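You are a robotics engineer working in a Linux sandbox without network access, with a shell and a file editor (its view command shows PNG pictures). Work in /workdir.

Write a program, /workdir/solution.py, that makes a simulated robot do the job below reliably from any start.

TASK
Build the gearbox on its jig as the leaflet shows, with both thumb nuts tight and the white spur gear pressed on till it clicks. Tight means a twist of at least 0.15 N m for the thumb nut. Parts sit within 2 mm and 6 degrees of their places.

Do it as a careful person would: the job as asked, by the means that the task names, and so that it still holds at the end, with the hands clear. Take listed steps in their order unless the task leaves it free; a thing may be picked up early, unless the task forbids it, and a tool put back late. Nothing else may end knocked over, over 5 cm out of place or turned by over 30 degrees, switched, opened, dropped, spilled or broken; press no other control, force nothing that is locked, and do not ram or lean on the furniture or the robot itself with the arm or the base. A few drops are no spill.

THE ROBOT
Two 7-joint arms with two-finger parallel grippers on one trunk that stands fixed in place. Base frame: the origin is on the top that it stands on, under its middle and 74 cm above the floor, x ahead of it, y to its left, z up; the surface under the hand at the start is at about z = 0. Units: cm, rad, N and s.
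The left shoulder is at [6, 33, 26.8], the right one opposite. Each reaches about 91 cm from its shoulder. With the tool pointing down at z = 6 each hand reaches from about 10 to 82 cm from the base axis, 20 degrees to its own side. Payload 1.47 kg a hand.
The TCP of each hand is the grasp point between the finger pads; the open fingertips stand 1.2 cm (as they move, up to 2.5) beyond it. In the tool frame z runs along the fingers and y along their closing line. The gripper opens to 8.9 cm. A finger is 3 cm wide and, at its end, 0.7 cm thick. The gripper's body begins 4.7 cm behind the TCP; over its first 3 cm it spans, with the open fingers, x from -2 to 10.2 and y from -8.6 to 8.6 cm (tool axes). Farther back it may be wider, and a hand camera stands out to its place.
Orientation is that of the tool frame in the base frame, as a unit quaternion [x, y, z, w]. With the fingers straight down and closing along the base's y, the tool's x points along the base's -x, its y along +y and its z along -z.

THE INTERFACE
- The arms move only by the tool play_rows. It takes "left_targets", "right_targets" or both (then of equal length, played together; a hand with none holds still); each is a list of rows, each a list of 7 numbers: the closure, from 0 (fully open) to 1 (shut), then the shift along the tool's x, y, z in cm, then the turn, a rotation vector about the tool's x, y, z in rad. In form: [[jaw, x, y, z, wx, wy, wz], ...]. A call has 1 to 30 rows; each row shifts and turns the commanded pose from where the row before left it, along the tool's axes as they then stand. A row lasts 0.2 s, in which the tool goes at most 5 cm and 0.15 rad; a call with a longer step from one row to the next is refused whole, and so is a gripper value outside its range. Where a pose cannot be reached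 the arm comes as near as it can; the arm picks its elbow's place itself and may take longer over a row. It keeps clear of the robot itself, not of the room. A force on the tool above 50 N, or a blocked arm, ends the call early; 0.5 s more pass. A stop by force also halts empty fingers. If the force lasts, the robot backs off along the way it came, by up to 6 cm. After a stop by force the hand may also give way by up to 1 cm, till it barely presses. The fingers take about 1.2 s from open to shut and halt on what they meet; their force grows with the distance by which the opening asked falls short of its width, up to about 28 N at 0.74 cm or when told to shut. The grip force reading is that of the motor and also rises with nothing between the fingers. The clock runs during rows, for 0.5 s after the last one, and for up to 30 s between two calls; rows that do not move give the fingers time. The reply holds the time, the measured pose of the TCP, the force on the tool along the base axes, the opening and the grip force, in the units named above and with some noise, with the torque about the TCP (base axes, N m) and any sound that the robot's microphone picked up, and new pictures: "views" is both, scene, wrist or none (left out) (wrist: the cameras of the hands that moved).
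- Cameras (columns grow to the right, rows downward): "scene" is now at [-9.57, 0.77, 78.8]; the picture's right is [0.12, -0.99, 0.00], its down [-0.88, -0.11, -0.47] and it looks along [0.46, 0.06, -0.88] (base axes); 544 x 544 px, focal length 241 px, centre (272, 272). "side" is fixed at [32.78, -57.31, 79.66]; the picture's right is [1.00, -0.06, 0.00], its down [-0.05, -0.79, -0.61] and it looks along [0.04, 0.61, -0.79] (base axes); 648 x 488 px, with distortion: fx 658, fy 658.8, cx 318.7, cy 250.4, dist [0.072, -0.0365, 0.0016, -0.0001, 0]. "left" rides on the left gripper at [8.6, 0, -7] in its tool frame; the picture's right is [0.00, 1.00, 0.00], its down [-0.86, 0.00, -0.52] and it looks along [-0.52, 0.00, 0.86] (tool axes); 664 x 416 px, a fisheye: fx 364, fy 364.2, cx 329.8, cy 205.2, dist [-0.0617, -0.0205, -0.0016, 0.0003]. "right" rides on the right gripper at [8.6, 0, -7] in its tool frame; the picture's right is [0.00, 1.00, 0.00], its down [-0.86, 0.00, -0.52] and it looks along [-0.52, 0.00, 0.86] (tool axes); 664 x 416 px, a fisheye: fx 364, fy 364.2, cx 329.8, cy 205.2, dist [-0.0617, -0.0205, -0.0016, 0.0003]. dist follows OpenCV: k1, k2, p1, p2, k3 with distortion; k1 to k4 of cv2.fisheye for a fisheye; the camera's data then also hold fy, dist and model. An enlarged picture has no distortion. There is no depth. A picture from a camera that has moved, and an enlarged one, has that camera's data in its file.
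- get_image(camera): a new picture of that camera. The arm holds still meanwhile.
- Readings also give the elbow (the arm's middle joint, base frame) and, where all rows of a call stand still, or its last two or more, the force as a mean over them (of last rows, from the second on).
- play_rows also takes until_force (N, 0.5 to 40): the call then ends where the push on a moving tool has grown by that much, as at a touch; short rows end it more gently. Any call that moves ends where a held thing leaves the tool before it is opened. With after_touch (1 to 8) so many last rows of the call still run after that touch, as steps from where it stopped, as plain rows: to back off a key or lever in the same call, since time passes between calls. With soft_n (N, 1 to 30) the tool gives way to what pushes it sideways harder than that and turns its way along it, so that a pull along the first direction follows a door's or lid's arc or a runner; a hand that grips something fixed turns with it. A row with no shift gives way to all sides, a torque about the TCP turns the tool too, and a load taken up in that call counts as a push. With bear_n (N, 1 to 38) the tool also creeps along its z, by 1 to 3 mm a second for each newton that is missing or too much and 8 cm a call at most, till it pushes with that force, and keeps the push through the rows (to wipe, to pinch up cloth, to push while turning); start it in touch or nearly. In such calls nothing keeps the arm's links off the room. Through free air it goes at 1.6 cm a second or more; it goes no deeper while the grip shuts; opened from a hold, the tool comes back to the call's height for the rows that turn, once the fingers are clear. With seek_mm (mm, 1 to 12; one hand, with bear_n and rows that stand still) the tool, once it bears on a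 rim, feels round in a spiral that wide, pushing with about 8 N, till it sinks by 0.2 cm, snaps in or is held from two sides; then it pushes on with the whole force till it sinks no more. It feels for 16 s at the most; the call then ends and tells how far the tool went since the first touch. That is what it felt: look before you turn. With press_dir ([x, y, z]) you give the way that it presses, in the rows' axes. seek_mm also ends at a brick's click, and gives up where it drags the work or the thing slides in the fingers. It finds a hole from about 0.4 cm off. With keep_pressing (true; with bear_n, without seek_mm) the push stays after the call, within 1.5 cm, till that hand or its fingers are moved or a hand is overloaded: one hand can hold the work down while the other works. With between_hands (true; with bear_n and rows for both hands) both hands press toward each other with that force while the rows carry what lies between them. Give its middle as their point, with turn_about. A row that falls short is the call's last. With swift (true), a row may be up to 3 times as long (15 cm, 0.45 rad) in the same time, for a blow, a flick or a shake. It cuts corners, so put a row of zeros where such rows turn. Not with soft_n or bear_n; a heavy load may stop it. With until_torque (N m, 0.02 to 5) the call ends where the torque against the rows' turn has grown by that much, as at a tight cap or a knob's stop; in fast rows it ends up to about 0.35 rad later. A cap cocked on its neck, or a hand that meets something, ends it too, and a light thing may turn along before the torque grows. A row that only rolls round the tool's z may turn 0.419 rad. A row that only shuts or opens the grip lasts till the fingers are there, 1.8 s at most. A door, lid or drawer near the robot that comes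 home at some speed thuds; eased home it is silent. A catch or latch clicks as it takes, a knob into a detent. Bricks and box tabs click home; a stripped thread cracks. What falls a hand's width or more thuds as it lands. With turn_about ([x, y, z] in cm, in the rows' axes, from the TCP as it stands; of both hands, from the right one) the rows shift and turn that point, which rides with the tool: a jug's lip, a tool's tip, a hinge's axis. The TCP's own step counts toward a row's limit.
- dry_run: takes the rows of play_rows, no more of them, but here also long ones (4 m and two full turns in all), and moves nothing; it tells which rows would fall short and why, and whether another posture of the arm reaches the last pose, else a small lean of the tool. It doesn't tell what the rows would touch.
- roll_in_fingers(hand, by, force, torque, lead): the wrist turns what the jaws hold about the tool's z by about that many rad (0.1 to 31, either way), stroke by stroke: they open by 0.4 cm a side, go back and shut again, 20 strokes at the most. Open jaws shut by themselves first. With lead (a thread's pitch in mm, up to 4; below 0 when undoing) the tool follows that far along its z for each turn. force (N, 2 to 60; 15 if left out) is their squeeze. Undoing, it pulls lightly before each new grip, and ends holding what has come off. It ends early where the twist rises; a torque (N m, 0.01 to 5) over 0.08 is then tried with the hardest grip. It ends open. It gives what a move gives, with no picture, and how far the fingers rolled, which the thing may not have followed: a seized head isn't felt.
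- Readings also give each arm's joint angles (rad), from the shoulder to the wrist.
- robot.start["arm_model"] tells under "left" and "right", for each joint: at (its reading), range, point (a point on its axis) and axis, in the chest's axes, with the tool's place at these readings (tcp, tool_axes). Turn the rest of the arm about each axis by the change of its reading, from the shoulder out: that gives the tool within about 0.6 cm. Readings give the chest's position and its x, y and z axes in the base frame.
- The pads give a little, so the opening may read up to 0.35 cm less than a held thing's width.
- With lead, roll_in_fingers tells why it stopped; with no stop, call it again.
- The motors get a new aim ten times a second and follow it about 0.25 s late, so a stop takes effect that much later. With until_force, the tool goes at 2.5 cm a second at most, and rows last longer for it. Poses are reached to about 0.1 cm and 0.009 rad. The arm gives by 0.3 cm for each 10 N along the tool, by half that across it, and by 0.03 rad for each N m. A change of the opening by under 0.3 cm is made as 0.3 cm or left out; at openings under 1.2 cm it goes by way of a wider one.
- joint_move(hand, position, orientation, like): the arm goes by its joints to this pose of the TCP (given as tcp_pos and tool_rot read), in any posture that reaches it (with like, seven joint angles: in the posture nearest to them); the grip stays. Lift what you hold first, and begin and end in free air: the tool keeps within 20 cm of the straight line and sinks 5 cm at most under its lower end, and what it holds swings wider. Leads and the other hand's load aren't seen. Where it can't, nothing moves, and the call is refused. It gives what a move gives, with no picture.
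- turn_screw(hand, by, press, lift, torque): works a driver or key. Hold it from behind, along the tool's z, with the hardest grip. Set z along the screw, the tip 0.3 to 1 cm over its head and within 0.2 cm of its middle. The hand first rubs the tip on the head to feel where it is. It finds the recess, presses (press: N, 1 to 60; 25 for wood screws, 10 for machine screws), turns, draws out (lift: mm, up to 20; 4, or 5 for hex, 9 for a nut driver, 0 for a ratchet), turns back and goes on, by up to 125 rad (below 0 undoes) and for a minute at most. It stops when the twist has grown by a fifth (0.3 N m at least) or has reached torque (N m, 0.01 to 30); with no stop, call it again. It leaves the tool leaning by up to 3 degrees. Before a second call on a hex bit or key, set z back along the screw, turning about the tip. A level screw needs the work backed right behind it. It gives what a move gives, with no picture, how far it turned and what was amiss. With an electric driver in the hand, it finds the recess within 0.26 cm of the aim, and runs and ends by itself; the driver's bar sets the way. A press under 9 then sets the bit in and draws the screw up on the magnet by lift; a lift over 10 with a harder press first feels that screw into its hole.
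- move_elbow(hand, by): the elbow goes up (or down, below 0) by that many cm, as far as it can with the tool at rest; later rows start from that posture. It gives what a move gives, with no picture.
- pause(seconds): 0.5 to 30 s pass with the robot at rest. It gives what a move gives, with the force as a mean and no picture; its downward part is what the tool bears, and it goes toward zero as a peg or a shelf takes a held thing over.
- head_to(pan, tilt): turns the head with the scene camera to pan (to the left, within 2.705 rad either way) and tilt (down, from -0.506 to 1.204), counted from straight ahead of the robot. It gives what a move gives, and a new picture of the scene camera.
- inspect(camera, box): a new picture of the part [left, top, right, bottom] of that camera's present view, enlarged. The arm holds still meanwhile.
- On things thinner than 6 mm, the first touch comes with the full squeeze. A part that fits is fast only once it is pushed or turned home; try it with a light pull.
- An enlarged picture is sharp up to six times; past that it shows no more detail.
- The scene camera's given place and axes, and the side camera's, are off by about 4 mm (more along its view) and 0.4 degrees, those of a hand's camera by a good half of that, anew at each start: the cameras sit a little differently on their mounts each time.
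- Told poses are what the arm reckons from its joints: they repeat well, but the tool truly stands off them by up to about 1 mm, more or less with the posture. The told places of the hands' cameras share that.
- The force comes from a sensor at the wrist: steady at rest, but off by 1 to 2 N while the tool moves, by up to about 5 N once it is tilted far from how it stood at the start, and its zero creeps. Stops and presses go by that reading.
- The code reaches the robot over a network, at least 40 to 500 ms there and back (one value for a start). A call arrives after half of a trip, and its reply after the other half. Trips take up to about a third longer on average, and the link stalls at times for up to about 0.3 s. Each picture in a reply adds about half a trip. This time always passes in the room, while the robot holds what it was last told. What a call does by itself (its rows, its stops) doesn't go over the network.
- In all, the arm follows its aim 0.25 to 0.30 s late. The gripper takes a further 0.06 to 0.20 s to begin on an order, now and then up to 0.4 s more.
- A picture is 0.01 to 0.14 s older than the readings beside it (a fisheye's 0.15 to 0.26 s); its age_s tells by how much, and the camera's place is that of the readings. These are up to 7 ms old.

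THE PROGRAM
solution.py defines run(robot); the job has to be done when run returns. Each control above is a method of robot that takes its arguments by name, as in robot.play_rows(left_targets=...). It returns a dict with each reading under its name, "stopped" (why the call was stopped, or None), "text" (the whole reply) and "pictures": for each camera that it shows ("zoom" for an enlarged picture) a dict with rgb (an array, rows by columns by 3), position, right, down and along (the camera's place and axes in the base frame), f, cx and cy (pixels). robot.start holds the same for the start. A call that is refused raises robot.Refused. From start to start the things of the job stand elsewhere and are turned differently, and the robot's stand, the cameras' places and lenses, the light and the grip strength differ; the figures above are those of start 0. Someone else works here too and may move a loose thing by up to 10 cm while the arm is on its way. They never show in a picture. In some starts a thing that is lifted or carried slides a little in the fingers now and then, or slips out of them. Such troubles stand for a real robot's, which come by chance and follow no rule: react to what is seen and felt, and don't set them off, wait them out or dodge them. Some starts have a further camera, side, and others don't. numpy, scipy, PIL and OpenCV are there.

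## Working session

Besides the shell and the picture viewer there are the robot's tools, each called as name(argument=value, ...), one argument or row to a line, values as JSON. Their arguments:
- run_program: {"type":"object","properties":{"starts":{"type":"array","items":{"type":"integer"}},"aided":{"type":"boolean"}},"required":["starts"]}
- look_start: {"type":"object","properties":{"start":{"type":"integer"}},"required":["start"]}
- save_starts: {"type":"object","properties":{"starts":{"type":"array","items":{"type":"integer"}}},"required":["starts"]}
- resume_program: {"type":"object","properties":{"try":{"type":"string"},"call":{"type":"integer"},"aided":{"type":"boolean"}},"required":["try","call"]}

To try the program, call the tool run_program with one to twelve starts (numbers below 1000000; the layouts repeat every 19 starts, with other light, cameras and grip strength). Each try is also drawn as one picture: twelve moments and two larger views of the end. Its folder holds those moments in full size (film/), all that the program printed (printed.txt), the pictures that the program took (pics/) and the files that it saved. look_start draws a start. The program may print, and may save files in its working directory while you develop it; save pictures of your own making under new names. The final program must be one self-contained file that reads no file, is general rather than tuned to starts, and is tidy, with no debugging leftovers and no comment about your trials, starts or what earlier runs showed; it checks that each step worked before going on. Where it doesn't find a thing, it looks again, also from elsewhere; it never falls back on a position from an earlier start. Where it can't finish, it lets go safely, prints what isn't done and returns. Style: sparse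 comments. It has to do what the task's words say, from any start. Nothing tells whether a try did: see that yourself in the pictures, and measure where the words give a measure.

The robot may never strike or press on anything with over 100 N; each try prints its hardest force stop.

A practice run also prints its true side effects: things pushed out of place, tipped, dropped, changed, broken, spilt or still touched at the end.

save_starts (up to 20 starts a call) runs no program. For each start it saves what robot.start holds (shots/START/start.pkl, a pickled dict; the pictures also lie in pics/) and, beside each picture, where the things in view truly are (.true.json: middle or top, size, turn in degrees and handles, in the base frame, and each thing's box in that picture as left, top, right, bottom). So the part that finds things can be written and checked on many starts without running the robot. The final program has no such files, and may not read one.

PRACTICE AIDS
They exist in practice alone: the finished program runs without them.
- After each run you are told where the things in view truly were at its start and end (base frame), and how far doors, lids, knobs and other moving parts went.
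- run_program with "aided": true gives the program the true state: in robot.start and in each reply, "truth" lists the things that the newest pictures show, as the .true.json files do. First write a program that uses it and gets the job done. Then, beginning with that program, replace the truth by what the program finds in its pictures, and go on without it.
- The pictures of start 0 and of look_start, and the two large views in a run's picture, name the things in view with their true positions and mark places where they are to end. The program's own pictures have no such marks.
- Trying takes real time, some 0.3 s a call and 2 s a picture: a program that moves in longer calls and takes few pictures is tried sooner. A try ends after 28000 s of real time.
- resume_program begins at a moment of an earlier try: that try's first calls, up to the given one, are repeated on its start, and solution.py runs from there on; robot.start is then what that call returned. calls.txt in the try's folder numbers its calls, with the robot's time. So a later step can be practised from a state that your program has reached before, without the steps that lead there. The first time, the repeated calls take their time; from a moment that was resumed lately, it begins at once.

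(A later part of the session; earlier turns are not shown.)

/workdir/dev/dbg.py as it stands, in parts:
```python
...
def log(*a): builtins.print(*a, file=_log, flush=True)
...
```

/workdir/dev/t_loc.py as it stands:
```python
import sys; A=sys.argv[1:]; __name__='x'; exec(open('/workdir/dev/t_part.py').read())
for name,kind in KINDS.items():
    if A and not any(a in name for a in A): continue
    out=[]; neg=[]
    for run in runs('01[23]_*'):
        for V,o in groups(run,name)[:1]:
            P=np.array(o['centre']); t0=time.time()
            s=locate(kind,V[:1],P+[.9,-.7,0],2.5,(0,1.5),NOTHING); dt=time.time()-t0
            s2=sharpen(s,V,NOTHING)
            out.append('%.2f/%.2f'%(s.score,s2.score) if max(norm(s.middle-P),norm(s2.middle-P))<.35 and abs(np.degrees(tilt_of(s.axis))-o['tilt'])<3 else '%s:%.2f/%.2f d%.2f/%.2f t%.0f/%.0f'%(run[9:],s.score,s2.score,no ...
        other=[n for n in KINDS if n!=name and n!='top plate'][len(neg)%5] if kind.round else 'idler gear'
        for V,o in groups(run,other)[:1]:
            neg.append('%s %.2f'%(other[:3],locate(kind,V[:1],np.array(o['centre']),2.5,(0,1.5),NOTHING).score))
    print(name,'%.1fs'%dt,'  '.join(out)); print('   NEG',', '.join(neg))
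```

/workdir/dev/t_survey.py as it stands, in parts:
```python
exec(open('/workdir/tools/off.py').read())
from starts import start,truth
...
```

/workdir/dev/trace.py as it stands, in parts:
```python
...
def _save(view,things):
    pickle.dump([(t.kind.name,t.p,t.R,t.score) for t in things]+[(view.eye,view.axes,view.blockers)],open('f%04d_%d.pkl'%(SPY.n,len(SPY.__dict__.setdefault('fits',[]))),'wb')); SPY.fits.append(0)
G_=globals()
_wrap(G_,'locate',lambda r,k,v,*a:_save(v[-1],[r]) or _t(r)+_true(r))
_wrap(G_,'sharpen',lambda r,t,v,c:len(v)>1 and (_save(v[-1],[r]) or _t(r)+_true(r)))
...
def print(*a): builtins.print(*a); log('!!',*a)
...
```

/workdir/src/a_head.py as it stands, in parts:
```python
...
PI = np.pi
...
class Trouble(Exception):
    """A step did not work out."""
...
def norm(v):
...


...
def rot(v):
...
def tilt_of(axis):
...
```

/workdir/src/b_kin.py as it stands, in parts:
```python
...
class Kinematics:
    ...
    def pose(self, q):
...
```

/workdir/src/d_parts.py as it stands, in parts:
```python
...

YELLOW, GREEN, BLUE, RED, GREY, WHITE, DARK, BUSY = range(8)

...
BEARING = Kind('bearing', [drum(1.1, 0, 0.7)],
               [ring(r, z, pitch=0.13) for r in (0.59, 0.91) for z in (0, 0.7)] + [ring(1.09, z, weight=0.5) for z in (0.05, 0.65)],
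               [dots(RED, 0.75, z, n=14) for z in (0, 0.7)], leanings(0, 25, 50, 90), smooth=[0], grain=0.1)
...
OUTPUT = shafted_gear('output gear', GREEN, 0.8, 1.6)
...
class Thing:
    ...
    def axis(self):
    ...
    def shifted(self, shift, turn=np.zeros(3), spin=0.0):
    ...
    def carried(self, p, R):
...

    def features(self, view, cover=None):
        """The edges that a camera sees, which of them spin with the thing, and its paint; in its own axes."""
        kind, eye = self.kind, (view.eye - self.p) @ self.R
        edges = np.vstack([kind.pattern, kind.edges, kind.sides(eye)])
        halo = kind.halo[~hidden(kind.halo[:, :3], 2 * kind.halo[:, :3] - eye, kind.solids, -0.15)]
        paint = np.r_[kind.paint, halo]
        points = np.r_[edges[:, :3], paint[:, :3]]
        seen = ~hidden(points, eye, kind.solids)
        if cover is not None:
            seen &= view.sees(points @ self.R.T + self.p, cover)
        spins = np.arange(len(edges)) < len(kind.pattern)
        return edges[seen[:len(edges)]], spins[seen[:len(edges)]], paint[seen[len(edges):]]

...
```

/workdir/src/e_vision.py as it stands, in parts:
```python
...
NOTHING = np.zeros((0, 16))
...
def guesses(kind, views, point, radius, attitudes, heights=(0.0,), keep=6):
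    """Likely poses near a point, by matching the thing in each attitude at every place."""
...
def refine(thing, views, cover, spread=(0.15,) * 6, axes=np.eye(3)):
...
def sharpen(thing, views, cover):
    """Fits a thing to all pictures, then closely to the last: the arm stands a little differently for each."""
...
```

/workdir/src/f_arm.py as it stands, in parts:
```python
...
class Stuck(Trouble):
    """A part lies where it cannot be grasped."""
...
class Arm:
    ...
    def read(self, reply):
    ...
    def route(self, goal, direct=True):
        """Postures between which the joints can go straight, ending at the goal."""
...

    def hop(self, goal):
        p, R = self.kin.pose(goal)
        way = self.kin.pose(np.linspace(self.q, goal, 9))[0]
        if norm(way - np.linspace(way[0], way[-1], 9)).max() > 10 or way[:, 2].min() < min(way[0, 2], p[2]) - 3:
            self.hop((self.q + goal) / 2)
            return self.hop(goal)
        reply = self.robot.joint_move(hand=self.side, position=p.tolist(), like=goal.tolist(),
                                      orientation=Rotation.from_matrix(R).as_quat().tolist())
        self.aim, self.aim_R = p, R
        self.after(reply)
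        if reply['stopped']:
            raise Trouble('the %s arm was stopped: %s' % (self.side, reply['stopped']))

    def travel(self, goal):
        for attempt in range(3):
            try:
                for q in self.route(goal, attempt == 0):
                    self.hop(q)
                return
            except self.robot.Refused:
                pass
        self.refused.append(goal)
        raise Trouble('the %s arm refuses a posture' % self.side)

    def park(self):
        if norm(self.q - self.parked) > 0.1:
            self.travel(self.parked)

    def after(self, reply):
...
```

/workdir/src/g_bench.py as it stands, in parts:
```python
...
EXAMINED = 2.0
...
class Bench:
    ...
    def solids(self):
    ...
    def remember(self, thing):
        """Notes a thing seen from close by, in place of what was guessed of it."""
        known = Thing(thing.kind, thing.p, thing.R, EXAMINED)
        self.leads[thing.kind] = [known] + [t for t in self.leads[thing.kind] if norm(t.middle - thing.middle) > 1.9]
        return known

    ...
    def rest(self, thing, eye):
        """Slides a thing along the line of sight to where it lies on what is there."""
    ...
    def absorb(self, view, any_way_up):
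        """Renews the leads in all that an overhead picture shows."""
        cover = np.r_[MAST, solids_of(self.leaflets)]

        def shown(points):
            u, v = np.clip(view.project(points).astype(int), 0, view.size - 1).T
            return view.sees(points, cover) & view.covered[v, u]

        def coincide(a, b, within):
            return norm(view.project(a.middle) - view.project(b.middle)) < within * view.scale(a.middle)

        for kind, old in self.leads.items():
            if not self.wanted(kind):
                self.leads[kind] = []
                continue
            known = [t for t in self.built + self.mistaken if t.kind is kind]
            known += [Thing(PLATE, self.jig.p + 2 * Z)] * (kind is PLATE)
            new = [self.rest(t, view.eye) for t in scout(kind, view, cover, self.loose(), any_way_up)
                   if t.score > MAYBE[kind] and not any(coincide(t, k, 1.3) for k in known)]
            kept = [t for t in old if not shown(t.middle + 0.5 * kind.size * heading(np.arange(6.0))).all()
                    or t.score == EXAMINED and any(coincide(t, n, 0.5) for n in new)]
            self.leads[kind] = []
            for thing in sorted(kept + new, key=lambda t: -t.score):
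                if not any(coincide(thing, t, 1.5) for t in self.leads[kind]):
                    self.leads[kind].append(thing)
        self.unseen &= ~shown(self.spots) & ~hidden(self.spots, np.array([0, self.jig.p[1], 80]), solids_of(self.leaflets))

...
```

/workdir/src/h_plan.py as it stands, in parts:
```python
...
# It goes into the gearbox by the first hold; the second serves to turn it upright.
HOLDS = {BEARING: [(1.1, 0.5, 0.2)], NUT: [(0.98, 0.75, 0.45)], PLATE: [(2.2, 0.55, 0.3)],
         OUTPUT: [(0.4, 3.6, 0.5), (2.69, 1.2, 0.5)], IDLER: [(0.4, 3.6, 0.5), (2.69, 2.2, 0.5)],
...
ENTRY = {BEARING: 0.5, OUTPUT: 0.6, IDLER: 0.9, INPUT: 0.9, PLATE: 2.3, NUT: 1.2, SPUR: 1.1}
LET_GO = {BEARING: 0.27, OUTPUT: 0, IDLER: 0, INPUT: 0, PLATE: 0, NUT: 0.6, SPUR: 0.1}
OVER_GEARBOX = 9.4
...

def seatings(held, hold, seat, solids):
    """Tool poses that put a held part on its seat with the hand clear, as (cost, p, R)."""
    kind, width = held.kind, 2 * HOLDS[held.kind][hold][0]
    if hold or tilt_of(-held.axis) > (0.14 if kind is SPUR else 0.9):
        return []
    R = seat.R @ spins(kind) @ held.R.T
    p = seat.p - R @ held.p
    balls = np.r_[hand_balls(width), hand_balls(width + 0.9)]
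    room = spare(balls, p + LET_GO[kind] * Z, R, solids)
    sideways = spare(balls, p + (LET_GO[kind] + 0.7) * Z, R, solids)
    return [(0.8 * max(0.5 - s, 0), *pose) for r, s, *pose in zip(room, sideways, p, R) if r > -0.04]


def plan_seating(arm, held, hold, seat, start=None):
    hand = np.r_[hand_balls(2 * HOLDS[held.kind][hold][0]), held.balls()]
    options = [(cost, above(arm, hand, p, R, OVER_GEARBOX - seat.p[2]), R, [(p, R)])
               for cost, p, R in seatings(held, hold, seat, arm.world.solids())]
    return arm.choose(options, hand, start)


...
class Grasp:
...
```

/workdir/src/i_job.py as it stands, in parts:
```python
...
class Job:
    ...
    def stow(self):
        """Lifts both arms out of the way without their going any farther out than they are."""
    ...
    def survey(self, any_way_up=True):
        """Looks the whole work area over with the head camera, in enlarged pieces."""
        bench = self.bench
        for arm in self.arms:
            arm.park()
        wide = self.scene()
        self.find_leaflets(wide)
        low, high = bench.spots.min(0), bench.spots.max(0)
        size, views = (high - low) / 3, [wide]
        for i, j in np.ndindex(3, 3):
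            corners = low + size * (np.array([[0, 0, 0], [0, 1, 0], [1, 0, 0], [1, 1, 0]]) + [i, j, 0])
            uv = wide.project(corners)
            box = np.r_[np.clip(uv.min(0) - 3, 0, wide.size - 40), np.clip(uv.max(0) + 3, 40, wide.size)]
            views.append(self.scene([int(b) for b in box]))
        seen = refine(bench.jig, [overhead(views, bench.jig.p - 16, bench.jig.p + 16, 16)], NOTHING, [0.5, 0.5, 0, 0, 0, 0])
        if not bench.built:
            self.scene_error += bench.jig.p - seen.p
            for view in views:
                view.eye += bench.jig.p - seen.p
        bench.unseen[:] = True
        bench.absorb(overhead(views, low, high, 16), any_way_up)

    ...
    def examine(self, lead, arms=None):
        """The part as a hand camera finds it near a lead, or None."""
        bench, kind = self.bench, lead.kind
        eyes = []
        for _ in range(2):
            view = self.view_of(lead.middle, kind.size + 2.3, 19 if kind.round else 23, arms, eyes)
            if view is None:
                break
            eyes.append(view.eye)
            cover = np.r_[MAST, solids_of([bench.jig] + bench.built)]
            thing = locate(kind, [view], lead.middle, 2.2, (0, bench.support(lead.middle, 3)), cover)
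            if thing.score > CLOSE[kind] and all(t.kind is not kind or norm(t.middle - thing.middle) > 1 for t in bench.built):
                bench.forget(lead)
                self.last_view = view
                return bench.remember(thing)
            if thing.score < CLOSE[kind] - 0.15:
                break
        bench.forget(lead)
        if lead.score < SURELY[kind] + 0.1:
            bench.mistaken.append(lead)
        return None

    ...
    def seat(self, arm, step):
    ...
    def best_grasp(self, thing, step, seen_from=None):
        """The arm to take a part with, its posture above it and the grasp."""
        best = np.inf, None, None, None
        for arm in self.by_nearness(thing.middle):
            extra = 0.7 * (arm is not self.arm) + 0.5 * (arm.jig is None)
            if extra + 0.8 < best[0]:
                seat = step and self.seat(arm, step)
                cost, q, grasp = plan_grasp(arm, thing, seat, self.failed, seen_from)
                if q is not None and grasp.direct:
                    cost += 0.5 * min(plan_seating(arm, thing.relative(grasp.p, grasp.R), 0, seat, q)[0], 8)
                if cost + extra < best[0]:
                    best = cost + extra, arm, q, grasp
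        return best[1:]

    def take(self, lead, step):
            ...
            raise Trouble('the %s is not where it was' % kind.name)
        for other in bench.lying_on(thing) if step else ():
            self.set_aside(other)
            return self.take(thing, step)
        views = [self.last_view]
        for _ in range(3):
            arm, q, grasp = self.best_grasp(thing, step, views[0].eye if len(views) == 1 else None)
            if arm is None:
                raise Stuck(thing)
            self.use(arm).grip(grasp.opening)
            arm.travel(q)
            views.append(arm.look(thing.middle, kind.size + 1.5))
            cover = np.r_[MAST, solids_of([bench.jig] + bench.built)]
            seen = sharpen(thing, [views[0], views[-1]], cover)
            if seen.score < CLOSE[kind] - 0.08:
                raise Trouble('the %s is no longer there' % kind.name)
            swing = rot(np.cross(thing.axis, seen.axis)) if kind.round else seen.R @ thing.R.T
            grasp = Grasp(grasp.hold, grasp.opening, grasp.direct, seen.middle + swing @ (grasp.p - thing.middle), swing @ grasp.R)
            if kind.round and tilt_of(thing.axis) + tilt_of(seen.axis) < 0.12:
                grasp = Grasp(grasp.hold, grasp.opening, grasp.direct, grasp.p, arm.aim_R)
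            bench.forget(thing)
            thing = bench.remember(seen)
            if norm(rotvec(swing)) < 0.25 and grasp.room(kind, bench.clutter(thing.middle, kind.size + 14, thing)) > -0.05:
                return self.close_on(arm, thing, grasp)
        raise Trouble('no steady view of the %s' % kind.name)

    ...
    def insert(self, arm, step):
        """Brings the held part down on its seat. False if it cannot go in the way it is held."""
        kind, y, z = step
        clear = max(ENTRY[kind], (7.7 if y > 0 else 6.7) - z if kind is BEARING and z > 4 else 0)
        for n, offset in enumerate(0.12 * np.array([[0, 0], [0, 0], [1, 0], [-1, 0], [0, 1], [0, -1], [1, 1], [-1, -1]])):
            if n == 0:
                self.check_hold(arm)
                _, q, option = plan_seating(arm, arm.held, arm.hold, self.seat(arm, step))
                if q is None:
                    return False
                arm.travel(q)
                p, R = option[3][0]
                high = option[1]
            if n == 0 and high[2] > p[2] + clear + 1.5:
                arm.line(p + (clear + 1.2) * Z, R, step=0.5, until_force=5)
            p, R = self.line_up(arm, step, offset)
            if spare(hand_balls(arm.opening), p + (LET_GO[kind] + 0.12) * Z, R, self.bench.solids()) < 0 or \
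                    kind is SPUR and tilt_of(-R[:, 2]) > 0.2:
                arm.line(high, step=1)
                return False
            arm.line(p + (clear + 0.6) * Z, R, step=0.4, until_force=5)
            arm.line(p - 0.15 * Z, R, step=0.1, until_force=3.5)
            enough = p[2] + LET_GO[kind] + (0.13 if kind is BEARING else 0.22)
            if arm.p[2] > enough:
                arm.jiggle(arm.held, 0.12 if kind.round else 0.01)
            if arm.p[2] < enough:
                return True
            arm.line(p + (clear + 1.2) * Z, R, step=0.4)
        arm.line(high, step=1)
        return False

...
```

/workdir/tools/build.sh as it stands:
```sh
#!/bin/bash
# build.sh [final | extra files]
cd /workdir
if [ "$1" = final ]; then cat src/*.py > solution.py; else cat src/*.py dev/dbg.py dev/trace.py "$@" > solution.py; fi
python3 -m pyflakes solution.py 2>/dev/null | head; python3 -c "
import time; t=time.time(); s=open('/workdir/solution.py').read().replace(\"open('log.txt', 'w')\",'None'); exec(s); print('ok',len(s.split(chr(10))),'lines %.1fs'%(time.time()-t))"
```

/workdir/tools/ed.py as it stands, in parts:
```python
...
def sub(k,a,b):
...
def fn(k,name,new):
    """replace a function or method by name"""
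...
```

View /workdir/runs/015_start0/film.png

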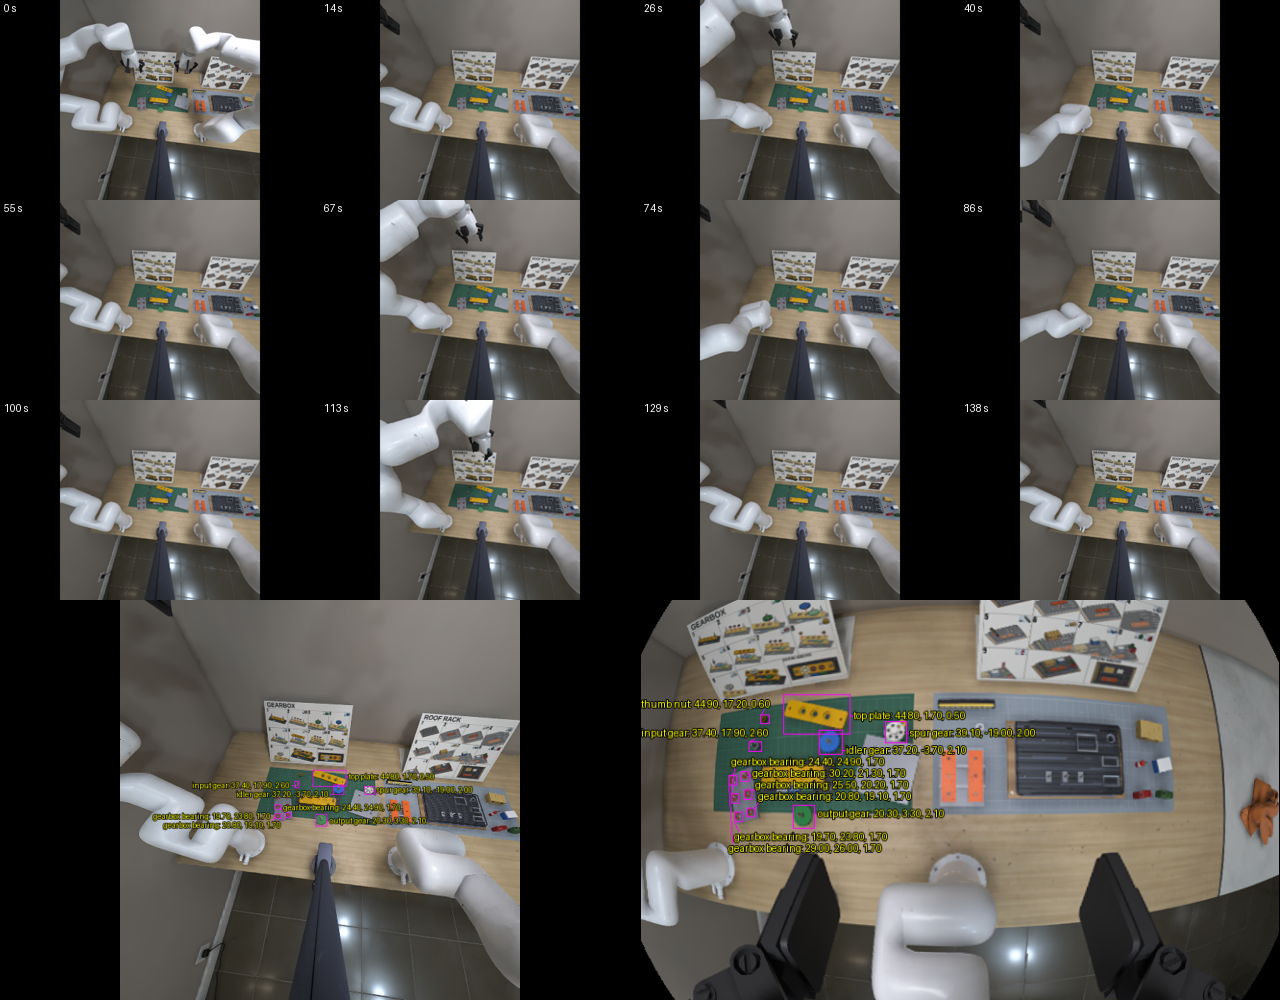

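```bash
cd /workdir && cat > tools/far.py <<'E'
import re,sys,glob,numpy as np
n=0
for f in sorted(glob.glob('/workdir/runs/%s/log.txt'%sys.argv[1])):
    for l in open(f):
        A=[np.array(x.split(),float) for x in re.findall(r'\[([-0-9. e]+)\]',l)] if ' jm ' in l else []; A=[a for a in A if len(a)==7]
        n+=' jm ' in l
        if len(A)>1 and np.abs(A[0]-A[1]).max()>0.35 or 'REFUSED' in l: print(f[14:-8],re.sub(' +',' ',l).strip()[:170])
print(n,'hops')
E
python3 tools/far.py '01[234]*'; cat > dev/e9.py <<'E'

def _run(robot):
    job=Job(robot); job.stow(); a=job.arms[0]
    def jm(q):
        q=np.array(q); p,R=a.kin.pose(q)
        try: a.read(robot.joint_move(hand='left',position=p.tolist(),like=q.tolist(),orientation=Rotation.from_matrix(R).as_quat().tolist()))
        except robot.Refused: pass
    A=np.array([0.41,-0.34,0.02,1.78,0,1.4,0.29])
    rng=np.random.default_rng(0)
    for n in (2,4,8):
        log('steps',n); jm(A)
        for q in np.linspace(A,a.parked,n+1)[1:]: jm(q)
    for P in ([0,-0.9,0,1.45,0,2,1.5],[0,-0.9,0,1.45,0,2,-1.5],[0,-0.9,0,1.45,0,2.35,0],[0,-0.8,0,1.85,0,2.09,0],[0,-0.9,0,1.6,0,2.0,0],[0,-0.9,0,1.8,0,1.8,0],[0,-0.6,0,1.3,0,2,0],[0,-1.1,0,1.6,0,2.2,0],[0,-0.34,0,1.0,0,2.2,0],[0,-0.34,0,1.2,0,1.4,0],[0,-0.9,0,1.78,0,1.4,0]):
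        log('park',P); jm(A); jm(P)
E
tools/build.sh dev/e9.py
```

```text
014_start0 [222] t446 jm l [17.69 32.97 66.14] [ 1.66 -0.78 0.16 1.32 -0.88 2.52 1.02] OFF [ 0. -0.9 0. 1.45 0. 2. 0. ]
385 hops
ok 1894 lines 0.7s
!! ok 1894 lines 0.7s
```

run_program(
  starts=[0],
)

```text
start 0: the program ran to its end; ended at 85 s after 43 calls; force stops 0; side effects: none; picture: runs/016_start0/film.png
truly, at the start (base frame, cm): gearbox bearing middle [19.7, 23.8, 1.7], turned -77.0 degrees; gearbox bearing middle [24.4, 24.9, 1.7], turned -77.0 degrees; gearbox bearing middle [29.0, 26.0, 1.7], turned -77.0 degrees; gearbox bearing middle [20.8, 19.1, 1.7], turned -77.0 degrees; gearbox bearing middle [25.5, 20.2, 1.7], turned -77.0 degrees; gearbox bearing middle [30.2, 21.3, 1.7], turned -77.0 degrees; output gear middle [20.3, 3.3, 2.1], turned -2.0 degrees; idler gear middle [37.2, -3.7, 2.1], turned 74.0 degrees; input gear middle [37.4, 17.9, 2.6], turned -68.0 degrees; top plate middle [44.8, 1.7, 0.5], turned -106.0 degrees; thumb nut middle [44.9, 17.2, 0.6], turned -42.0 degrees; thumb nut middle [41.0, -20.5, 0.6], turned -2.0 degrees; spur gear middle [39.1, -19.0, 2.0], turned 19.0 degrees; gear block middle [30.8, -17.2, 0.6], turned -104.0 degrees; bearing board middle [24.9, 22.5, 0.8], turned -77.0 degrees; gearbox leaflet middle [62.4, 14.7, 13.3], turned -88.0 degrees
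truly, at the end (base frame, cm): gearbox bearing middle [19.7, 23.8, 1.7], turned -77.0 degrees; gearbox bearing middle [24.4, 24.9, 1.7], turned -77.0 degrees; gearbox bearing middle [29.0, 26.0, 1.7], turned -77.0 degrees; gearbox bearing middle [20.8, 19.1, 1.7], turned -77.0 degrees; gearbox bearing middle [25.5, 20.2, 1.7], turned -77.0 degrees; gearbox bearing middle [30.2, 21.3, 1.7], turned -77.0 degrees; output gear middle [20.3, 3.3, 2.1], turned -2.0 degrees; idler gear middle [37.2, -3.7, 2.1], turned 74.0 degrees; input gear middle [37.4, 17.9, 2.6], turned -68.0 degrees; top plate middle [44.8, 1.7, 0.5], turned -106.0 degrees; thumb nut middle [44.9, 17.2, 0.6], turned -42.0 degrees; thumb nut middle [41.0, -20.5, 0.6], turned -2.0 degrees; spur gear middle [39.1, -19.0, 2.0], turned 19.0 degrees
```

```bash
cd /workdir && sed -E 's/ +/ /g' runs/016_start0/log.txt | awk 'NR>4' | grep -v "44.91 15\|44.92 15" | cut -c1-140
```

```text
steps 2
 [5] t11 jm l [44.8 15.08 47.01] [ 0.4 -0.34 0.03 1.78 0. 1.4 0.29]
 [6] t13 jm l [34.58 26.59 59.87] [ 0.2 -0.62 0.01 1.61 0.01 1.7 0.14]
 [7] t15 jm l [17.69 32.97 66.14] [ 0. -0.9 0. 1.45 0. 2. 0. ]
steps 4
 [8] t17 jm l [44.8 15.08 47.01] [ 0.4 -0.34 0.03 1.78 0. 1.4 0.29]
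 [9] t19 jm l [40.76 21.22 54.14] [ 0.3 -0.48 0.02 1.7 0. 1.55 0.22]
 [10] t20 jm l [34.58 26.59 59.87] [ 0.2 -0.62 0.01 1.62 0. 1.7 0.14]
 [11] t21 jm l [26.7 30.64 63.94] [ 0.1 -0.77 0.01 1.54 0. 1.84 0.07]
 [12] t22 jm l [17.69 32.97 66.14] [-0. -0.9 0. 1.45 0. 2. 0. ]
steps 8
 [13] t24 jm l [44.8 15.08 47.01] [ 0.4 -0.33 0.03 1.77 0.01 1.41 0.29]
 [14] t25 jm l [43.06 18.21 50.73] [ 0.38 -0.41 0. 1.73 -0.01 1.48 0.26]
 [15] t26 jm l [40.76 21.22 54.14] [ 0.29 -0.48 0.03 1.7 0.01 1.55 0.21]
 [16] t27 jm l [37.91 24.04 57.2 ] [ 0.24 -0.55 0.02 1.66 0.01 1.62 0.18]
 [17] t28 jm l [34.58 26.59 59.87] [ 0.2 -0.62 0.01 1.62 0.01 1.7 0.14]
 [18] t29 jm l [30.82 28.81 62.13] [ 0.15 -0.69 0.01 1.58 0. 1.77 0.11]
 [19] t30 jm l [26.7 30.64 63.94] [ 0.1 -0.76 0.01 1.53 0. 1.85 0.07]
 [20] t31 jm l [22.3 32.04 65.28] [ 0.05 -0.83 0. 1.5 0. 1.92 0.04]
 [21] t32 jm l [17.69 32.97 66.14] [ 0. -0.9 0. 1.45 0. 2. 0. ]
park [0, -0.9, 0, 1.45, 0, 2, 1.5]
 [22] t34 jm l [44.8 15.08 47.01] [ 0.4 -0.34 0.03 1.78 0. 1.4 0.29]
 [23] t38 jm l [17.7 32.98 66.14] [ 1.32 -0.82 0.13 1.36 -0.73 2.35 2.33] OFF [ 0. -0.9 0. 1.45 0. 2. 1.5 ]
park [0, -0.9, 0, 1.45, 0, 2, -1.5]
 [24] t41 jm l [44.8 15.08 47.01] [ 0.41 -0.34 0.02 1.78 0. 1.4 0.29]
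 [25] t44 jm l [17.68 32.97 66.13] [ 1.17 -0.83 0.11 1.37 -0.65 2.28 -0.76] OFF [ 0. -0.9 0. 1.45 0. 2. -1.5 ]
park [0, -0.9, 0, 1.45, 0, 2.35, 0]
 [26] t46 jm l [44.8 15.08 47.01] [ 0.41 -0.34 0.02 1.78 -0. 1.41 0.29]
 [27] t49 jm l [10.91 32.97 60.24] [-1.58 -0.83 -0.07 1.36 0.36 2.59 -1.33] OFF [ 0. -0.9 0. 1.45 0. 2.35 0. ]
park [0, -0.8, 0, 1.85, 0, 2.09, 0]
 [28] t53 jm l [44.8 15.08 47.01] [ 0.4 -0.34 0.02 1.78 0. 1.4 0.28]
 [29] t54 jm l [22.14 32.97 50.08] [ 0. -0.8 -0. 1.85 0. 2.09 0. ]
park [0, -0.9, 0, 1.6, 0, 2.0, 0]
 [30] t56 jm l [44.8 15.08 47.01] [ 0.41 -0.34 0.02 1.77 -0. 1.4 0.29]
 REFUSED joint_move it found no way there; nothing moved [ 0. -0.9 0. 1.6 0. 2. 0. ]
park [0, -0.9, 0, 1.8, 0, 1.8, 0]
 [31] t57 jm l [44.8 15.08 47.01] [ 0.41 -0.34 0.02 1.78 0. 1.4 0.29]
 REFUSED joint_move it found no way there; nothing moved [ 0. -0.9 0. 1.8 0. 1.8 0. ]
park [0, -0.6, 0, 1.3, 0, 2, 0]
 [32] t58 jm l [44.8 15.08 47.01] [ 0.41 -0.34 0.02 1.78 0. 1.4 0.29]
 [33] t60 jm l [27.36 32.97 66.08] [ 0. -0.6 -0. 1.3 0. 2. -0.01]
park [0, -1.1, 0, 1.6, 0, 2.2, 0]
 [34] t61 jm l [44.8 15.08 47.01] [ 0.4 -0.34 0.03 1.78 0. 1.4 0.29]
 [35] t65 jm l [ 9.32 32.97 59.49] [-2.53 -0.72 -0.16 1.37 0.37 2.85 -2.3 ] OFF [ 0. -1.1 0. 1.6 0. 2.2 0. ]
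park [0, -0.34, 0, 1.0, 0, 2.2, 0]
 [36] t70 jm l [44.8 15.08 47.01] [ 0.4 -0.34 0.03 1.78 0.01 1.4 0.28]
 [37] t72 jm l [30.23 32.97 66.39] [ 0. -0.34 0. 1. 0. 2.2 0. ]
park [0, -0.34, 0, 1.2, 0, 1.4, 0]
 [38] t73 jm l [44.8 15.08 47.01] [ 0.4 -0.34 0.02 1.77 0. 1.41 0.29]
 [39] t76 jm l [45.98 32.97 74.57] [ 0.01 -0.34 -0. 1.2 -0.01 1.4 0.01]
park [0, -0.9, 0, 1.78, 0, 1.4, 0]
 [40] t78 jm l [44.8 15.08 47.01] [ 0.4 -0.34 0.03 1.78 0. 1.4 0.29]
 [41] t85 jm l [31.46 32.97 66.62] [-0.52 -0.29 0.17 0.93 -2.84 -1.65 2.96] OFF [ 0. -0.9 0. 1.78 0. 1.4 0. ]
real 71
```

```bash
cd /workdir && cat > /tmp/e.py <<'E'
import sys; sys.path.insert(0,'/workdir/tools')
from ed import *
fn('e','locate','''
def locate(lead, view, radius, heights, cover):
    """The best match for a thing near where it was thought to be."""
    kind, views = lead.kind, [view]
    spread = [0.15] * 3 + ([0.15] * 3 if kind.round else [0.05, 0.08, 0.03])
    starts = [lead] + guesses(kind, views, lead.middle, radius, kind.attitudes, heights, 7)
    if kind.round:
        starts += guesses(kind, views, lead.middle, radius, kind.attitudes[:1], heights[:1] + (1.5,), 2)
    found = [refine(start, views, cover, spread) for start in starts]
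    best = max(found, key=lambda t: t.score)
    widest = best.p + best.R @ kind.solids[kind.solids[:, 3].argmax(), :3]
    over = rot(PI * best.R[:, 1])
    found += [refine(start, views, cover, spread) for start in (best, best.carried(widest - over @ widest, over))]
    found = [sharpen(t, views, cover) for t in found if t.score > best.score - 0.15]
    return max(found, key=lambda t: t.score + 0.03 * t.axis[2])
''')
sub('i','locate(kind, [view], lead.middle, 2.2,','locate(lead, view, 2.2,')
sub('d','WHITE, DARK, BUSY = range(8)','WHITE, DARK = range(7)')
sub('d','''    def features(self, view''','''    def levelled(self):
        """The thing set upright, if it nearly is."""
        return self.shifted(0, np.cross(self.axis, Z)) if tilt_of(self.axis) < 0.06 else self

    def features(self, view''')
fn('f','hop','''
    def hop(self, goal):
        """Goes straight by the joints. False if the arm took another posture than the one asked for."""
        p, R = self.kin.pose(goal)
        way = self.kin.pose(np.linspace(self.q, goal, 9))[0]
        if (norm(way - np.linspace(way[0], way[-1], 9)).max() > 10 or way[:, 2].min() < min(way[0, 2], p[2]) - 3
                or self.q[1] - goal[1] > 0.35):
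            return self.hop((self.q + goal) / 2) and self.hop(goal)
        reply = self.robot.joint_move(hand=self.side, position=p.tolist(), like=goal.tolist(),
                                      orientation=Rotation.from_matrix(R).as_quat().tolist())
        self.aim, self.aim_R = p, R
        self.after(reply)
        if reply['stopped']:
            raise Trouble('the %s arm was stopped: %s' % (self.side, reply['stopped']))
        return np.abs(self.q - goal).max() < 0.5
''')
fn('f','travel','''
    def travel(self, goal):
        for attempt in range(3):
            try:
                if all(self.hop(q) for q in self.route(goal, attempt == 0)):
                    return
            except self.robot.Refused:
                pass
        self.refused.append(goal)
        raise Trouble('the %s arm refuses a posture' % self.side)
''')
sub('f','if norm(self.q - self.parked) > 0.1:','if norm(self.q - self.parked) > 0.2:')
sub('h','BEARING: [(1.1, 0.5, 0.2)]','BEARING: [(1.1, 0.5, 0.15)]')
sub('h','def seatings(held, hold, seat, solids):','def seatings(held, hold, seat, solids, slack=0.0):')
sub('h','p + LET_GO[kind] * Z, R, solids)','p + (LET_GO[kind] + slack) * Z, R, solids)')
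sub('h','def plan_seating(arm, held, hold, seat, start=None):','def plan_seating(arm, held, hold, seat, start=None, slack=0.0):')
sub('h','seatings(held, hold, seat, arm.world.solids())]','seatings(held, hold, seat, arm.world.solids(), slack)]')
sub('h','BEARING: 0.27, OUTPUT','BEARING: 0.24, OUTPUT')
sub('i','plan_seating(arm, arm.held, arm.hold, self.seat(arm, step))','plan_seating(arm, arm.held, arm.hold, self.seat(arm, step), slack=0.14)')
sub('i','p + (LET_GO[kind] + 0.12) * Z','p + (LET_GO[kind] + 0.17) * Z')
sub('i','(0.13 if kind is BEARING else 0.22)','(0.16 if kind is BEARING else 0.22)')
sub('g','known = Thing(thing.kind, thing.p, thing.R, EXAMINED)','known = thing.levelled().shifted(0)\n        known.score = EXAMINED')
sub('g','new = [self.rest(t, view.eye) for','new = [self.rest(t.levelled(), view.eye) for')
sub('i','seen = sharpen(thing, [views[0], views[-1]], cover)','seen = sharpen(thing, [views[0], views[-1]], cover).levelled()')
sub('i','''            if kind.round and tilt_of(thing.axis) + tilt_of(seen.axis) < 0.12:
                grasp = Grasp(grasp.hold, grasp.opening, grasp.direct, grasp.p, arm.aim_R)
''','')
sub('i',"raise Stuck(thing)","raise Stuck('the %s cannot be grasped where it lies' % kind.name)")
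sub('i','''        for arm in self.arms:
            if arm.held is not None and arm.opening > 0.3:''','''        for arm in self.arms[:0] + [self.arm] * (self.arm is not None):
            if arm.held is not None and arm.opening > 0.3:''')
sub('i','extra = 0.7 * (arm is not self.arm) + 0.5 * (arm.jig is None)','extra = 0.4 * (arm is not self.arm) + 0.2 * (arm.jig is None)')
sub('/workdir/dev/trace.py',"lambda r,k,v,*a:_save(v[-1],[r])","lambda r,k,v,*a:_save(v,[r])")
sub('/workdir/dev/t_loc.py',"locate(kind,V[:1],P+[.9,-.7,0],2.5,(0,1.5),NOTHING)","locate(Thing(kind,P+[.9,-.7,0]-kind.middle),V[0],2.2,(0,2.9),NOTHING)")
sub('/workdir/dev/t_loc.py',"locate(kind,V[:1],np.array(o['centre']),2.5,(0,1.5),NOTHING)","locate(Thing(kind,np.array(o['centre'])-kind.middle),V[0],2.5,(0,1.5),NOTHING)")
E
python3 /tmp/e.py && tools/build.sh && python3 dev/t_loc.py
```

```text
ok 1886 lines 0.3s
!! ok 1886 lines 0.3s
idler gear 1.2s 0.83/0.80  0.83/0.82  0.55/0.59  0.65/0.71  0.81/0.79  0.82/0.70  0.82/0.75  0.72/0.78  0.81/0.81  0.81/0.79
   NEG out 0.22, inp 0.20, spu 0.35, thu 0.42, gea 0.33, out 0.32, inp 0.18, spu 0.35, thu 0.38, gea 0.35
output gear 1.2s 0.80/0.77  0.80/0.80  0.78/0.76  0.77/0.77  0.78/0.70  0.79/0.79  0.74/0.75  0.79/0.76  0.74/0.77  0.79/0.72
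   NEG idl 0.64, inp 0.25, spu 0.43, thu 0.43, gea 0.34, idl 0.63, inp 0.18, spu 0.37, thu 0.37, gea 0.40
input gear 1.2s 0.72/0.68  0.70/0.54  0.70/0.69  0.72/0.71  0.71/0.69  0.74/0.72  0.66/0.74  0.71/0.73  0.66/0.66  0.67/0.67
   NEG idl 0.25, out 0.40, spu 0.30, thu 0.45, gea 0.40, idl 0.27, out 0.32, spu 0.41, thu 0.34, gea 0.37
spur gear 1.0s 0.68/0.69  0.65/0.68  0.76/0.73  0.68/0.67  0.67/0.69  0.67/0.58  3:0.68/0.68 d0.38/0.38 t1/1  0.73/0.71  0.74/0.64  0.64/0.65
   NEG idl 0.20, out 0.26, inp 0.20, thu 0.59, gea 0.31, idl 0.15, out 0.34, inp 0.22, thu 0.21, gea 0.31
thumb nut 0.6s 0.92/0.84  0.90/0.86  0.90/0.81  0.80/0.81  0.81/0.88  2:0.87/0.86 d0.52/0.24 t1/0  0.89/0.83  0.86/0.89  0.80/0.90  0.93/0.81
   NEG idl 0.31, out 0.30, inp 0.32, spu 0.39, gea 0.65, idl 0.35, out 0.27, inp 0.51, spu 0.46, gea 0.61
gearbox bearing 0.7s 0.91/0.93  0.92/0.87  0.89/0.86  0.90/0.88  0.90/0.88  0.87/0.88  0.86/0.87  0.85/0.89  0.89/0.90  0.86/0.77
   NEG idl 0.22, out 0.14, inp 0.28, spu 0.22, thu 0.21, idl 0.24, out 0.19, inp 0.44, spu 0.20, thu 0.27
top plate 1.0s 0.90/0.93  0.93/0.91  0.97/0.91  0.88/0.87  0.94/0.95  0.94/0.92  0.94/0.97  0.83/0.91  0.84/0.87  0.94/0.92
   NEG idl 0.30, idl 0.46, idl 0.27, idl 0.16, idl 0.33, idl 0.18, idl 0.37, idl 0.49, idl 0.33, idl 0.27
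```

run_program(
  starts=[0,1,3,12],
  aided=true,
)

```text
start 0: the program ran to its end; ended at 638 s after 308 calls; force stops 0; side effects: none; picture: runs/017_start0/film.png
truly, at the start (base frame, cm): gearbox bearing middle [19.7, 23.8, 1.7], turned -77.0 degrees; gearbox bearing middle [24.4, 24.9, 1.7], turned -77.0 degrees; gearbox bearing middle [29.0, 26.0, 1.7], turned -77.0 degrees; gearbox bearing middle [20.8, 19.1, 1.7], turned -77.0 degrees; gearbox bearing middle [25.5, 20.2, 1.7], turned -77.0 degrees; gearbox bearing middle [30.2, 21.3, 1.7], turned -77.0 degrees; output gear middle [20.3, 3.3, 2.1], turned -2.0 degrees; idler gear middle [37.2, -3.7, 2.1], turned 74.0 degrees; input gear middle [37.4, 17.9, 2.6], turned -68.0 degrees; top plate middle [44.8, 1.7, 0.5], turned -106.0 degrees; thumb nut middle [44.9, 17.2, 0.6], turned -42.0 degrees; thumb nut middle [41.0, -20.5, 0.6], turned -2.0 degrees; spur gear middle [39.1, -19.0, 2.0], turned 19.0 degrees; gear block middle [30.8, -17.2, 0.6], turned -104.0 degrees; bearing board middle [24.9, 22.5, 0.8], turned -77.0 degrees; gearbox leaflet middle [62.4, 14.7, 13.3], turned -88.0 degrees
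truly, at the end (base frame, cm): gearbox bearing middle [18.1, 8.8, 0.4], turned -46.0 degrees; gearbox bearing middle [29.5, 2.4, 6.2], turned -47.0 degrees; gearbox bearing middle [29.5, 6.0, 6.2], turned -105.0 degrees; gearbox bearing middle [29.5, 9.6, 2.8], turned -13.0 degrees; gearbox bearing middle [29.5, 2.4, 2.8], turned -33.0 degrees; gearbox bearing middle [29.5, 6.0, 2.8], turned -93.0 degrees; output gear middle [29.5, 2.4, 4.6], turned -10.0 degrees; idler gear middle [29.5, 6.0, 4.6], turned 51.0 degrees; input gear middle [29.5, 9.6, 5.1], turned -79.0 degrees; top plate middle [29.5, 6.0, 5.9], turned -90.0 degrees; thumb nut middle [44.9, 17.2, 0.6], turned -42.0 degrees; thumb nut middle [41.0, -20.5, 0.6], turned -2.0 degrees; spur gear middle [39.1, -19.0, 2.0], turned 19.0 degrees
idler gear: the idler gear is no longer there
idler gear: the idler gear is not where it was
upper input bearing: the left arm refuses a posture
Stopped: the left arm refuses a posture. Not done: upper input bearing, right thumb nut, left thumb nut, spur gear.

start 1: the program ran to its end; ended at 1465 s after 455 calls; force stops 0; side effects: none; picture: runs/017_start1/film.png
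truly, at the start (base frame, cm): gearbox bearing middle [22.3, 58.3, 1.7], turned -98.0 degrees; gearbox bearing middle [27.0, 57.7, 1.7], turned -98.0 degrees; gearbox bearing middle [31.8, 57.0, 1.7], turned -98.0 degrees; gearbox bearing middle [21.6, 53.5, 1.7], turned -98.0 degrees; gearbox bearing middle [26.4, 52.9, 1.7], turned -98.0 degrees; gearbox bearing middle [31.1, 52.3, 1.7], turned -98.0 degrees; output gear middle [34.9, 36.3, 2.1], turned -29.0 degrees; idler gear middle [12.0, 18.0, 1.8], turned 57.0 degrees; input gear middle [49.2, 11.4, 2.6], turned -5.0 degrees; top plate middle [7.6, 55.7, 0.5], turned -67.0 degrees; thumb nut middle [15.1, 30.6, 0.6], turned 32.0 degrees; thumb nut middle [37.7, 12.0, 0.6], turned -33.0 degrees; spur gear middle [32.8, 25.1, 0.8], turned -43.0 degrees; light bar middle [40.5, -10.0, 1.1], turned 0.0 degrees; sand board middle [24.0, -6.1, 1.7], turned 0.0 degrees; clamp nut middle [35.0, -13.0, 0.6], turned -90.0 degrees
truly, at the end (base frame, cm): gearbox bearing middle [24.5, 34.6, 6.2], turned -112.0 degrees; gearbox bearing middle [24.5, 27.4, 6.2], turned -98.0 degrees; gearbox bearing middle [24.5, 31.0, 6.2], turned -68.0 degrees; gearbox bearing middle [24.5, 34.6, 2.8], turned -65.0 degrees; gearbox bearing middle [24.5, 27.4, 2.8], turned -52.0 degrees; gearbox bearing middle [24.5, 31.0, 2.8], turned -113.0 degrees; output gear middle [24.5, 27.4, 4.6], turned -64.0 degrees; idler gear middle [24.5, 31.0, 4.6], turned 28.0 degrees; input gear middle [24.5, 34.6, 5.1], turned -20.0 degrees; top plate middle [24.5, 31.0, 5.9], turned -90.0 degrees; thumb nut middle [15.1, 30.6, 0.6], turned 32.0 degrees; thumb nut middle [37.7, 12.0, 0.6], turned -33.0 degrees; spur gear middle [32.8, 25.1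, 0.8], turned -43.0 degrees
lower input bearing: the bearing had to be set down
idler gear: the grasp of the idler gear failed
input gear: the input gear is not in its place
top plate: the top plate is not where it was
top plate: the grasp of the top plate failed
right thumb nut: the left arm refuses a posture
right thumb nut: the left arm refuses a posture
right thumb nut: the right arm refuses a posture
right thumb nut: the left arm refuses a posture
right thumb nut: the left arm refuses a posture
right thumb nut: the left arm refuses a posture
right thumb nut: the left arm refuses a posture
Stopped: gave up on the right thumb nut. Not done: right thumb nut, left thumb nut, spur gear.

start 3: the program ran to its end; ended at 407 s after 194 calls; force stops 0; side effects: none; picture: runs/017_start3/film.png
truly, at the start (base frame, cm): gearbox bearing middle [14.7, 22.4, 1.7], turned -72.0 degrees; gearbox bearing middle [19.3, 23.9, 1.7], turned -72.0 degrees; gearbox bearing middle [23.8, 25.3, 1.7], turned -72.0 degrees; gearbox bearing middle [16.2, 17.9, 1.7], turned -72.0 degrees; gearbox bearing middle [20.7, 19.3, 1.7], turned -72.0 degrees; gearbox bearing middle [25.3, 20.8, 1.7], turned -72.0 degrees; output gear middle [13.6, -5.3, 2.1], turned -23.0 degrees; idler gear middle [24.6, -3.3, 2.1], turned -161.0 degrees; input gear middle [16.1, 4.5, 3.4], turned 6.0 degrees; top plate middle [33.3, -0.1, 0.5], turned -103.0 degrees; thumb nut middle [30.9, 30.0, 0.6], turned 0.0 degrees; thumb nut middle [32.6, 12.4, 0.6], turned -8.0 degrees; spur gear middle [12.0, -16.5, 2.0], turned 85.0 degrees; gearbox leaflet middle [51.7, -0.3, 13.3], turned -87.0 degrees; bearing board middle [20.0, 21.6, 0.8], turned -72.0 degrees; gear block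 middle [15.8, -19.2, 0.6], turned -106.0 degrees
truly, at the end (base frame, cm): gearbox bearing middle [14.7, 22.4, 1.7], turned -72.0 degrees; gearbox bearing middle [19.3, 23.9, 1.7], turned -72.0 degrees; gearbox bearing middle [23.8, 25.4, 1.7], turned -72.0 degrees; gearbox bearing middle [19.5, -2.6, 2.7], turned -98.0 degrees; gearbox bearing middle [19.5, 1.0, 2.8], turned -100.0 degrees; gearbox bearing middle [19.5, 4.6, 2.8], turned -125.0 degrees; output gear middle [19.5, -2.6, 4.6], turned -32.0 degrees; idler gear middle [19.5, 1.0, 4.6], turned -154.0 degrees; input gear middle [13.7, 2.3, 1.2], turned -73.0 degrees; top plate middle [33.3, -0.1, 0.5], turned -103.0 degrees; thumb nut middle [30.9, 30.0, 0.6], turned 0.0 degrees; thumb nut middle [32.6, 12.4, 0.6], turned -8.0 degrees; spur gear middle [12.0, -16.5, 2.0], turned 85.0 degrees
input gear: the input gear is not where it was
input gear: the input gear cannot be grasped where it lies
input gear: the input gear cannot be grasped where it lies
input gear: the input gear cannot be grasped where it lies
input gear: the input gear cannot be grasped where it lies
input gear: the input gear is no longer there
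input gear: the input gear cannot be grasped where it lies
Stopped: gave up on the input gear. Not done: input gear, top plate, upper output bearing, upper idler bearing, upper input bearing, right thumb nut, left thumb nut, spur gear.

start 12: the program ran to its end; ended at 1035 s after 360 calls; force stops 0; side effects: none; picture: runs/017_start12/film.png
truly, at the start (base frame, cm): gearbox bearing middle [20.0, 24.6, 1.7], turned -117.0 degrees; gearbox bearing middle [24.3, 22.4, 1.7], turned -117.0 degrees; gearbox bearing middle [28.6, 20.3, 1.7], turned -117.0 degrees; gearbox bearing middle [17.9, 20.3, 1.7], turned -117.0 degrees; gearbox bearing middle [22.2, 18.1, 1.7], turned -117.0 degrees; gearbox bearing middle [26.5, 16.0, 1.7], turned -117.0 degrees; output gear middle [31.6, -22.2, 2.1], turned -147.0 degrees; idler gear middle [48.0, -32.6, 1.8], turned -87.0 degrees; input gear middle [17.0, -0.1, 2.6], turned -109.0 degrees; top plate middle [39.6, -7.2, 0.5], turned 82.0 degrees; thumb nut middle [47.0, -6.6, 0.6], turned -146.0 degrees; thumb nut middle [42.9, 9.5, 0.6], turned 102.0 degrees; spur gear middle [35.6, -8.9, 1.4], turned -149.0 degrees; gearbox leaflet middle [59.8, -1.0, 13.3], turned -90.0 degrees; gear block middle [38.9, -26.9, 0.6], turned -98.0 degrees; sand board middle [29.0, -41.1, 1.7], turned 0.0 degrees
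truly, at the end (base frame, cm): gearbox bearing middle [29.5, -0.4, 6.2], turned -143.0 degrees; gearbox bearing middle [29.5, -4.0, 6.2], turned -113.0 degrees; gearbox bearing middle [29.5, -0.4, 2.8], turned -176.0 degrees; gearbox bearing middle [29.5, -7.6, 6.2], turned -144.0 degrees; gearbox bearing middle [29.5, -4.0, 2.8], turned -145.0 degrees; gearbox bearing middle [29.5, -7.6, 2.8], turned -158.0 degrees; output gear middle [29.5, -7.6, 4.6], turned -177.0 degrees; idler gear middle [29.5, -4.0, 4.6], turned -108.0 degrees; input gear middle [29.5, -0.4, 5.1], turned -123.0 degrees; top plate middle [29.6, -3.9, 5.9], turned 90.0 degrees; thumb nut middle [29.5, -11.6, 6.9], turned -128.0 degrees; thumb nut middle [29.5, 3.6, 6.9], turned 104.0 degrees; spur gear middle [29.5, -0.4, 7.4], turned -106.0 degrees
```

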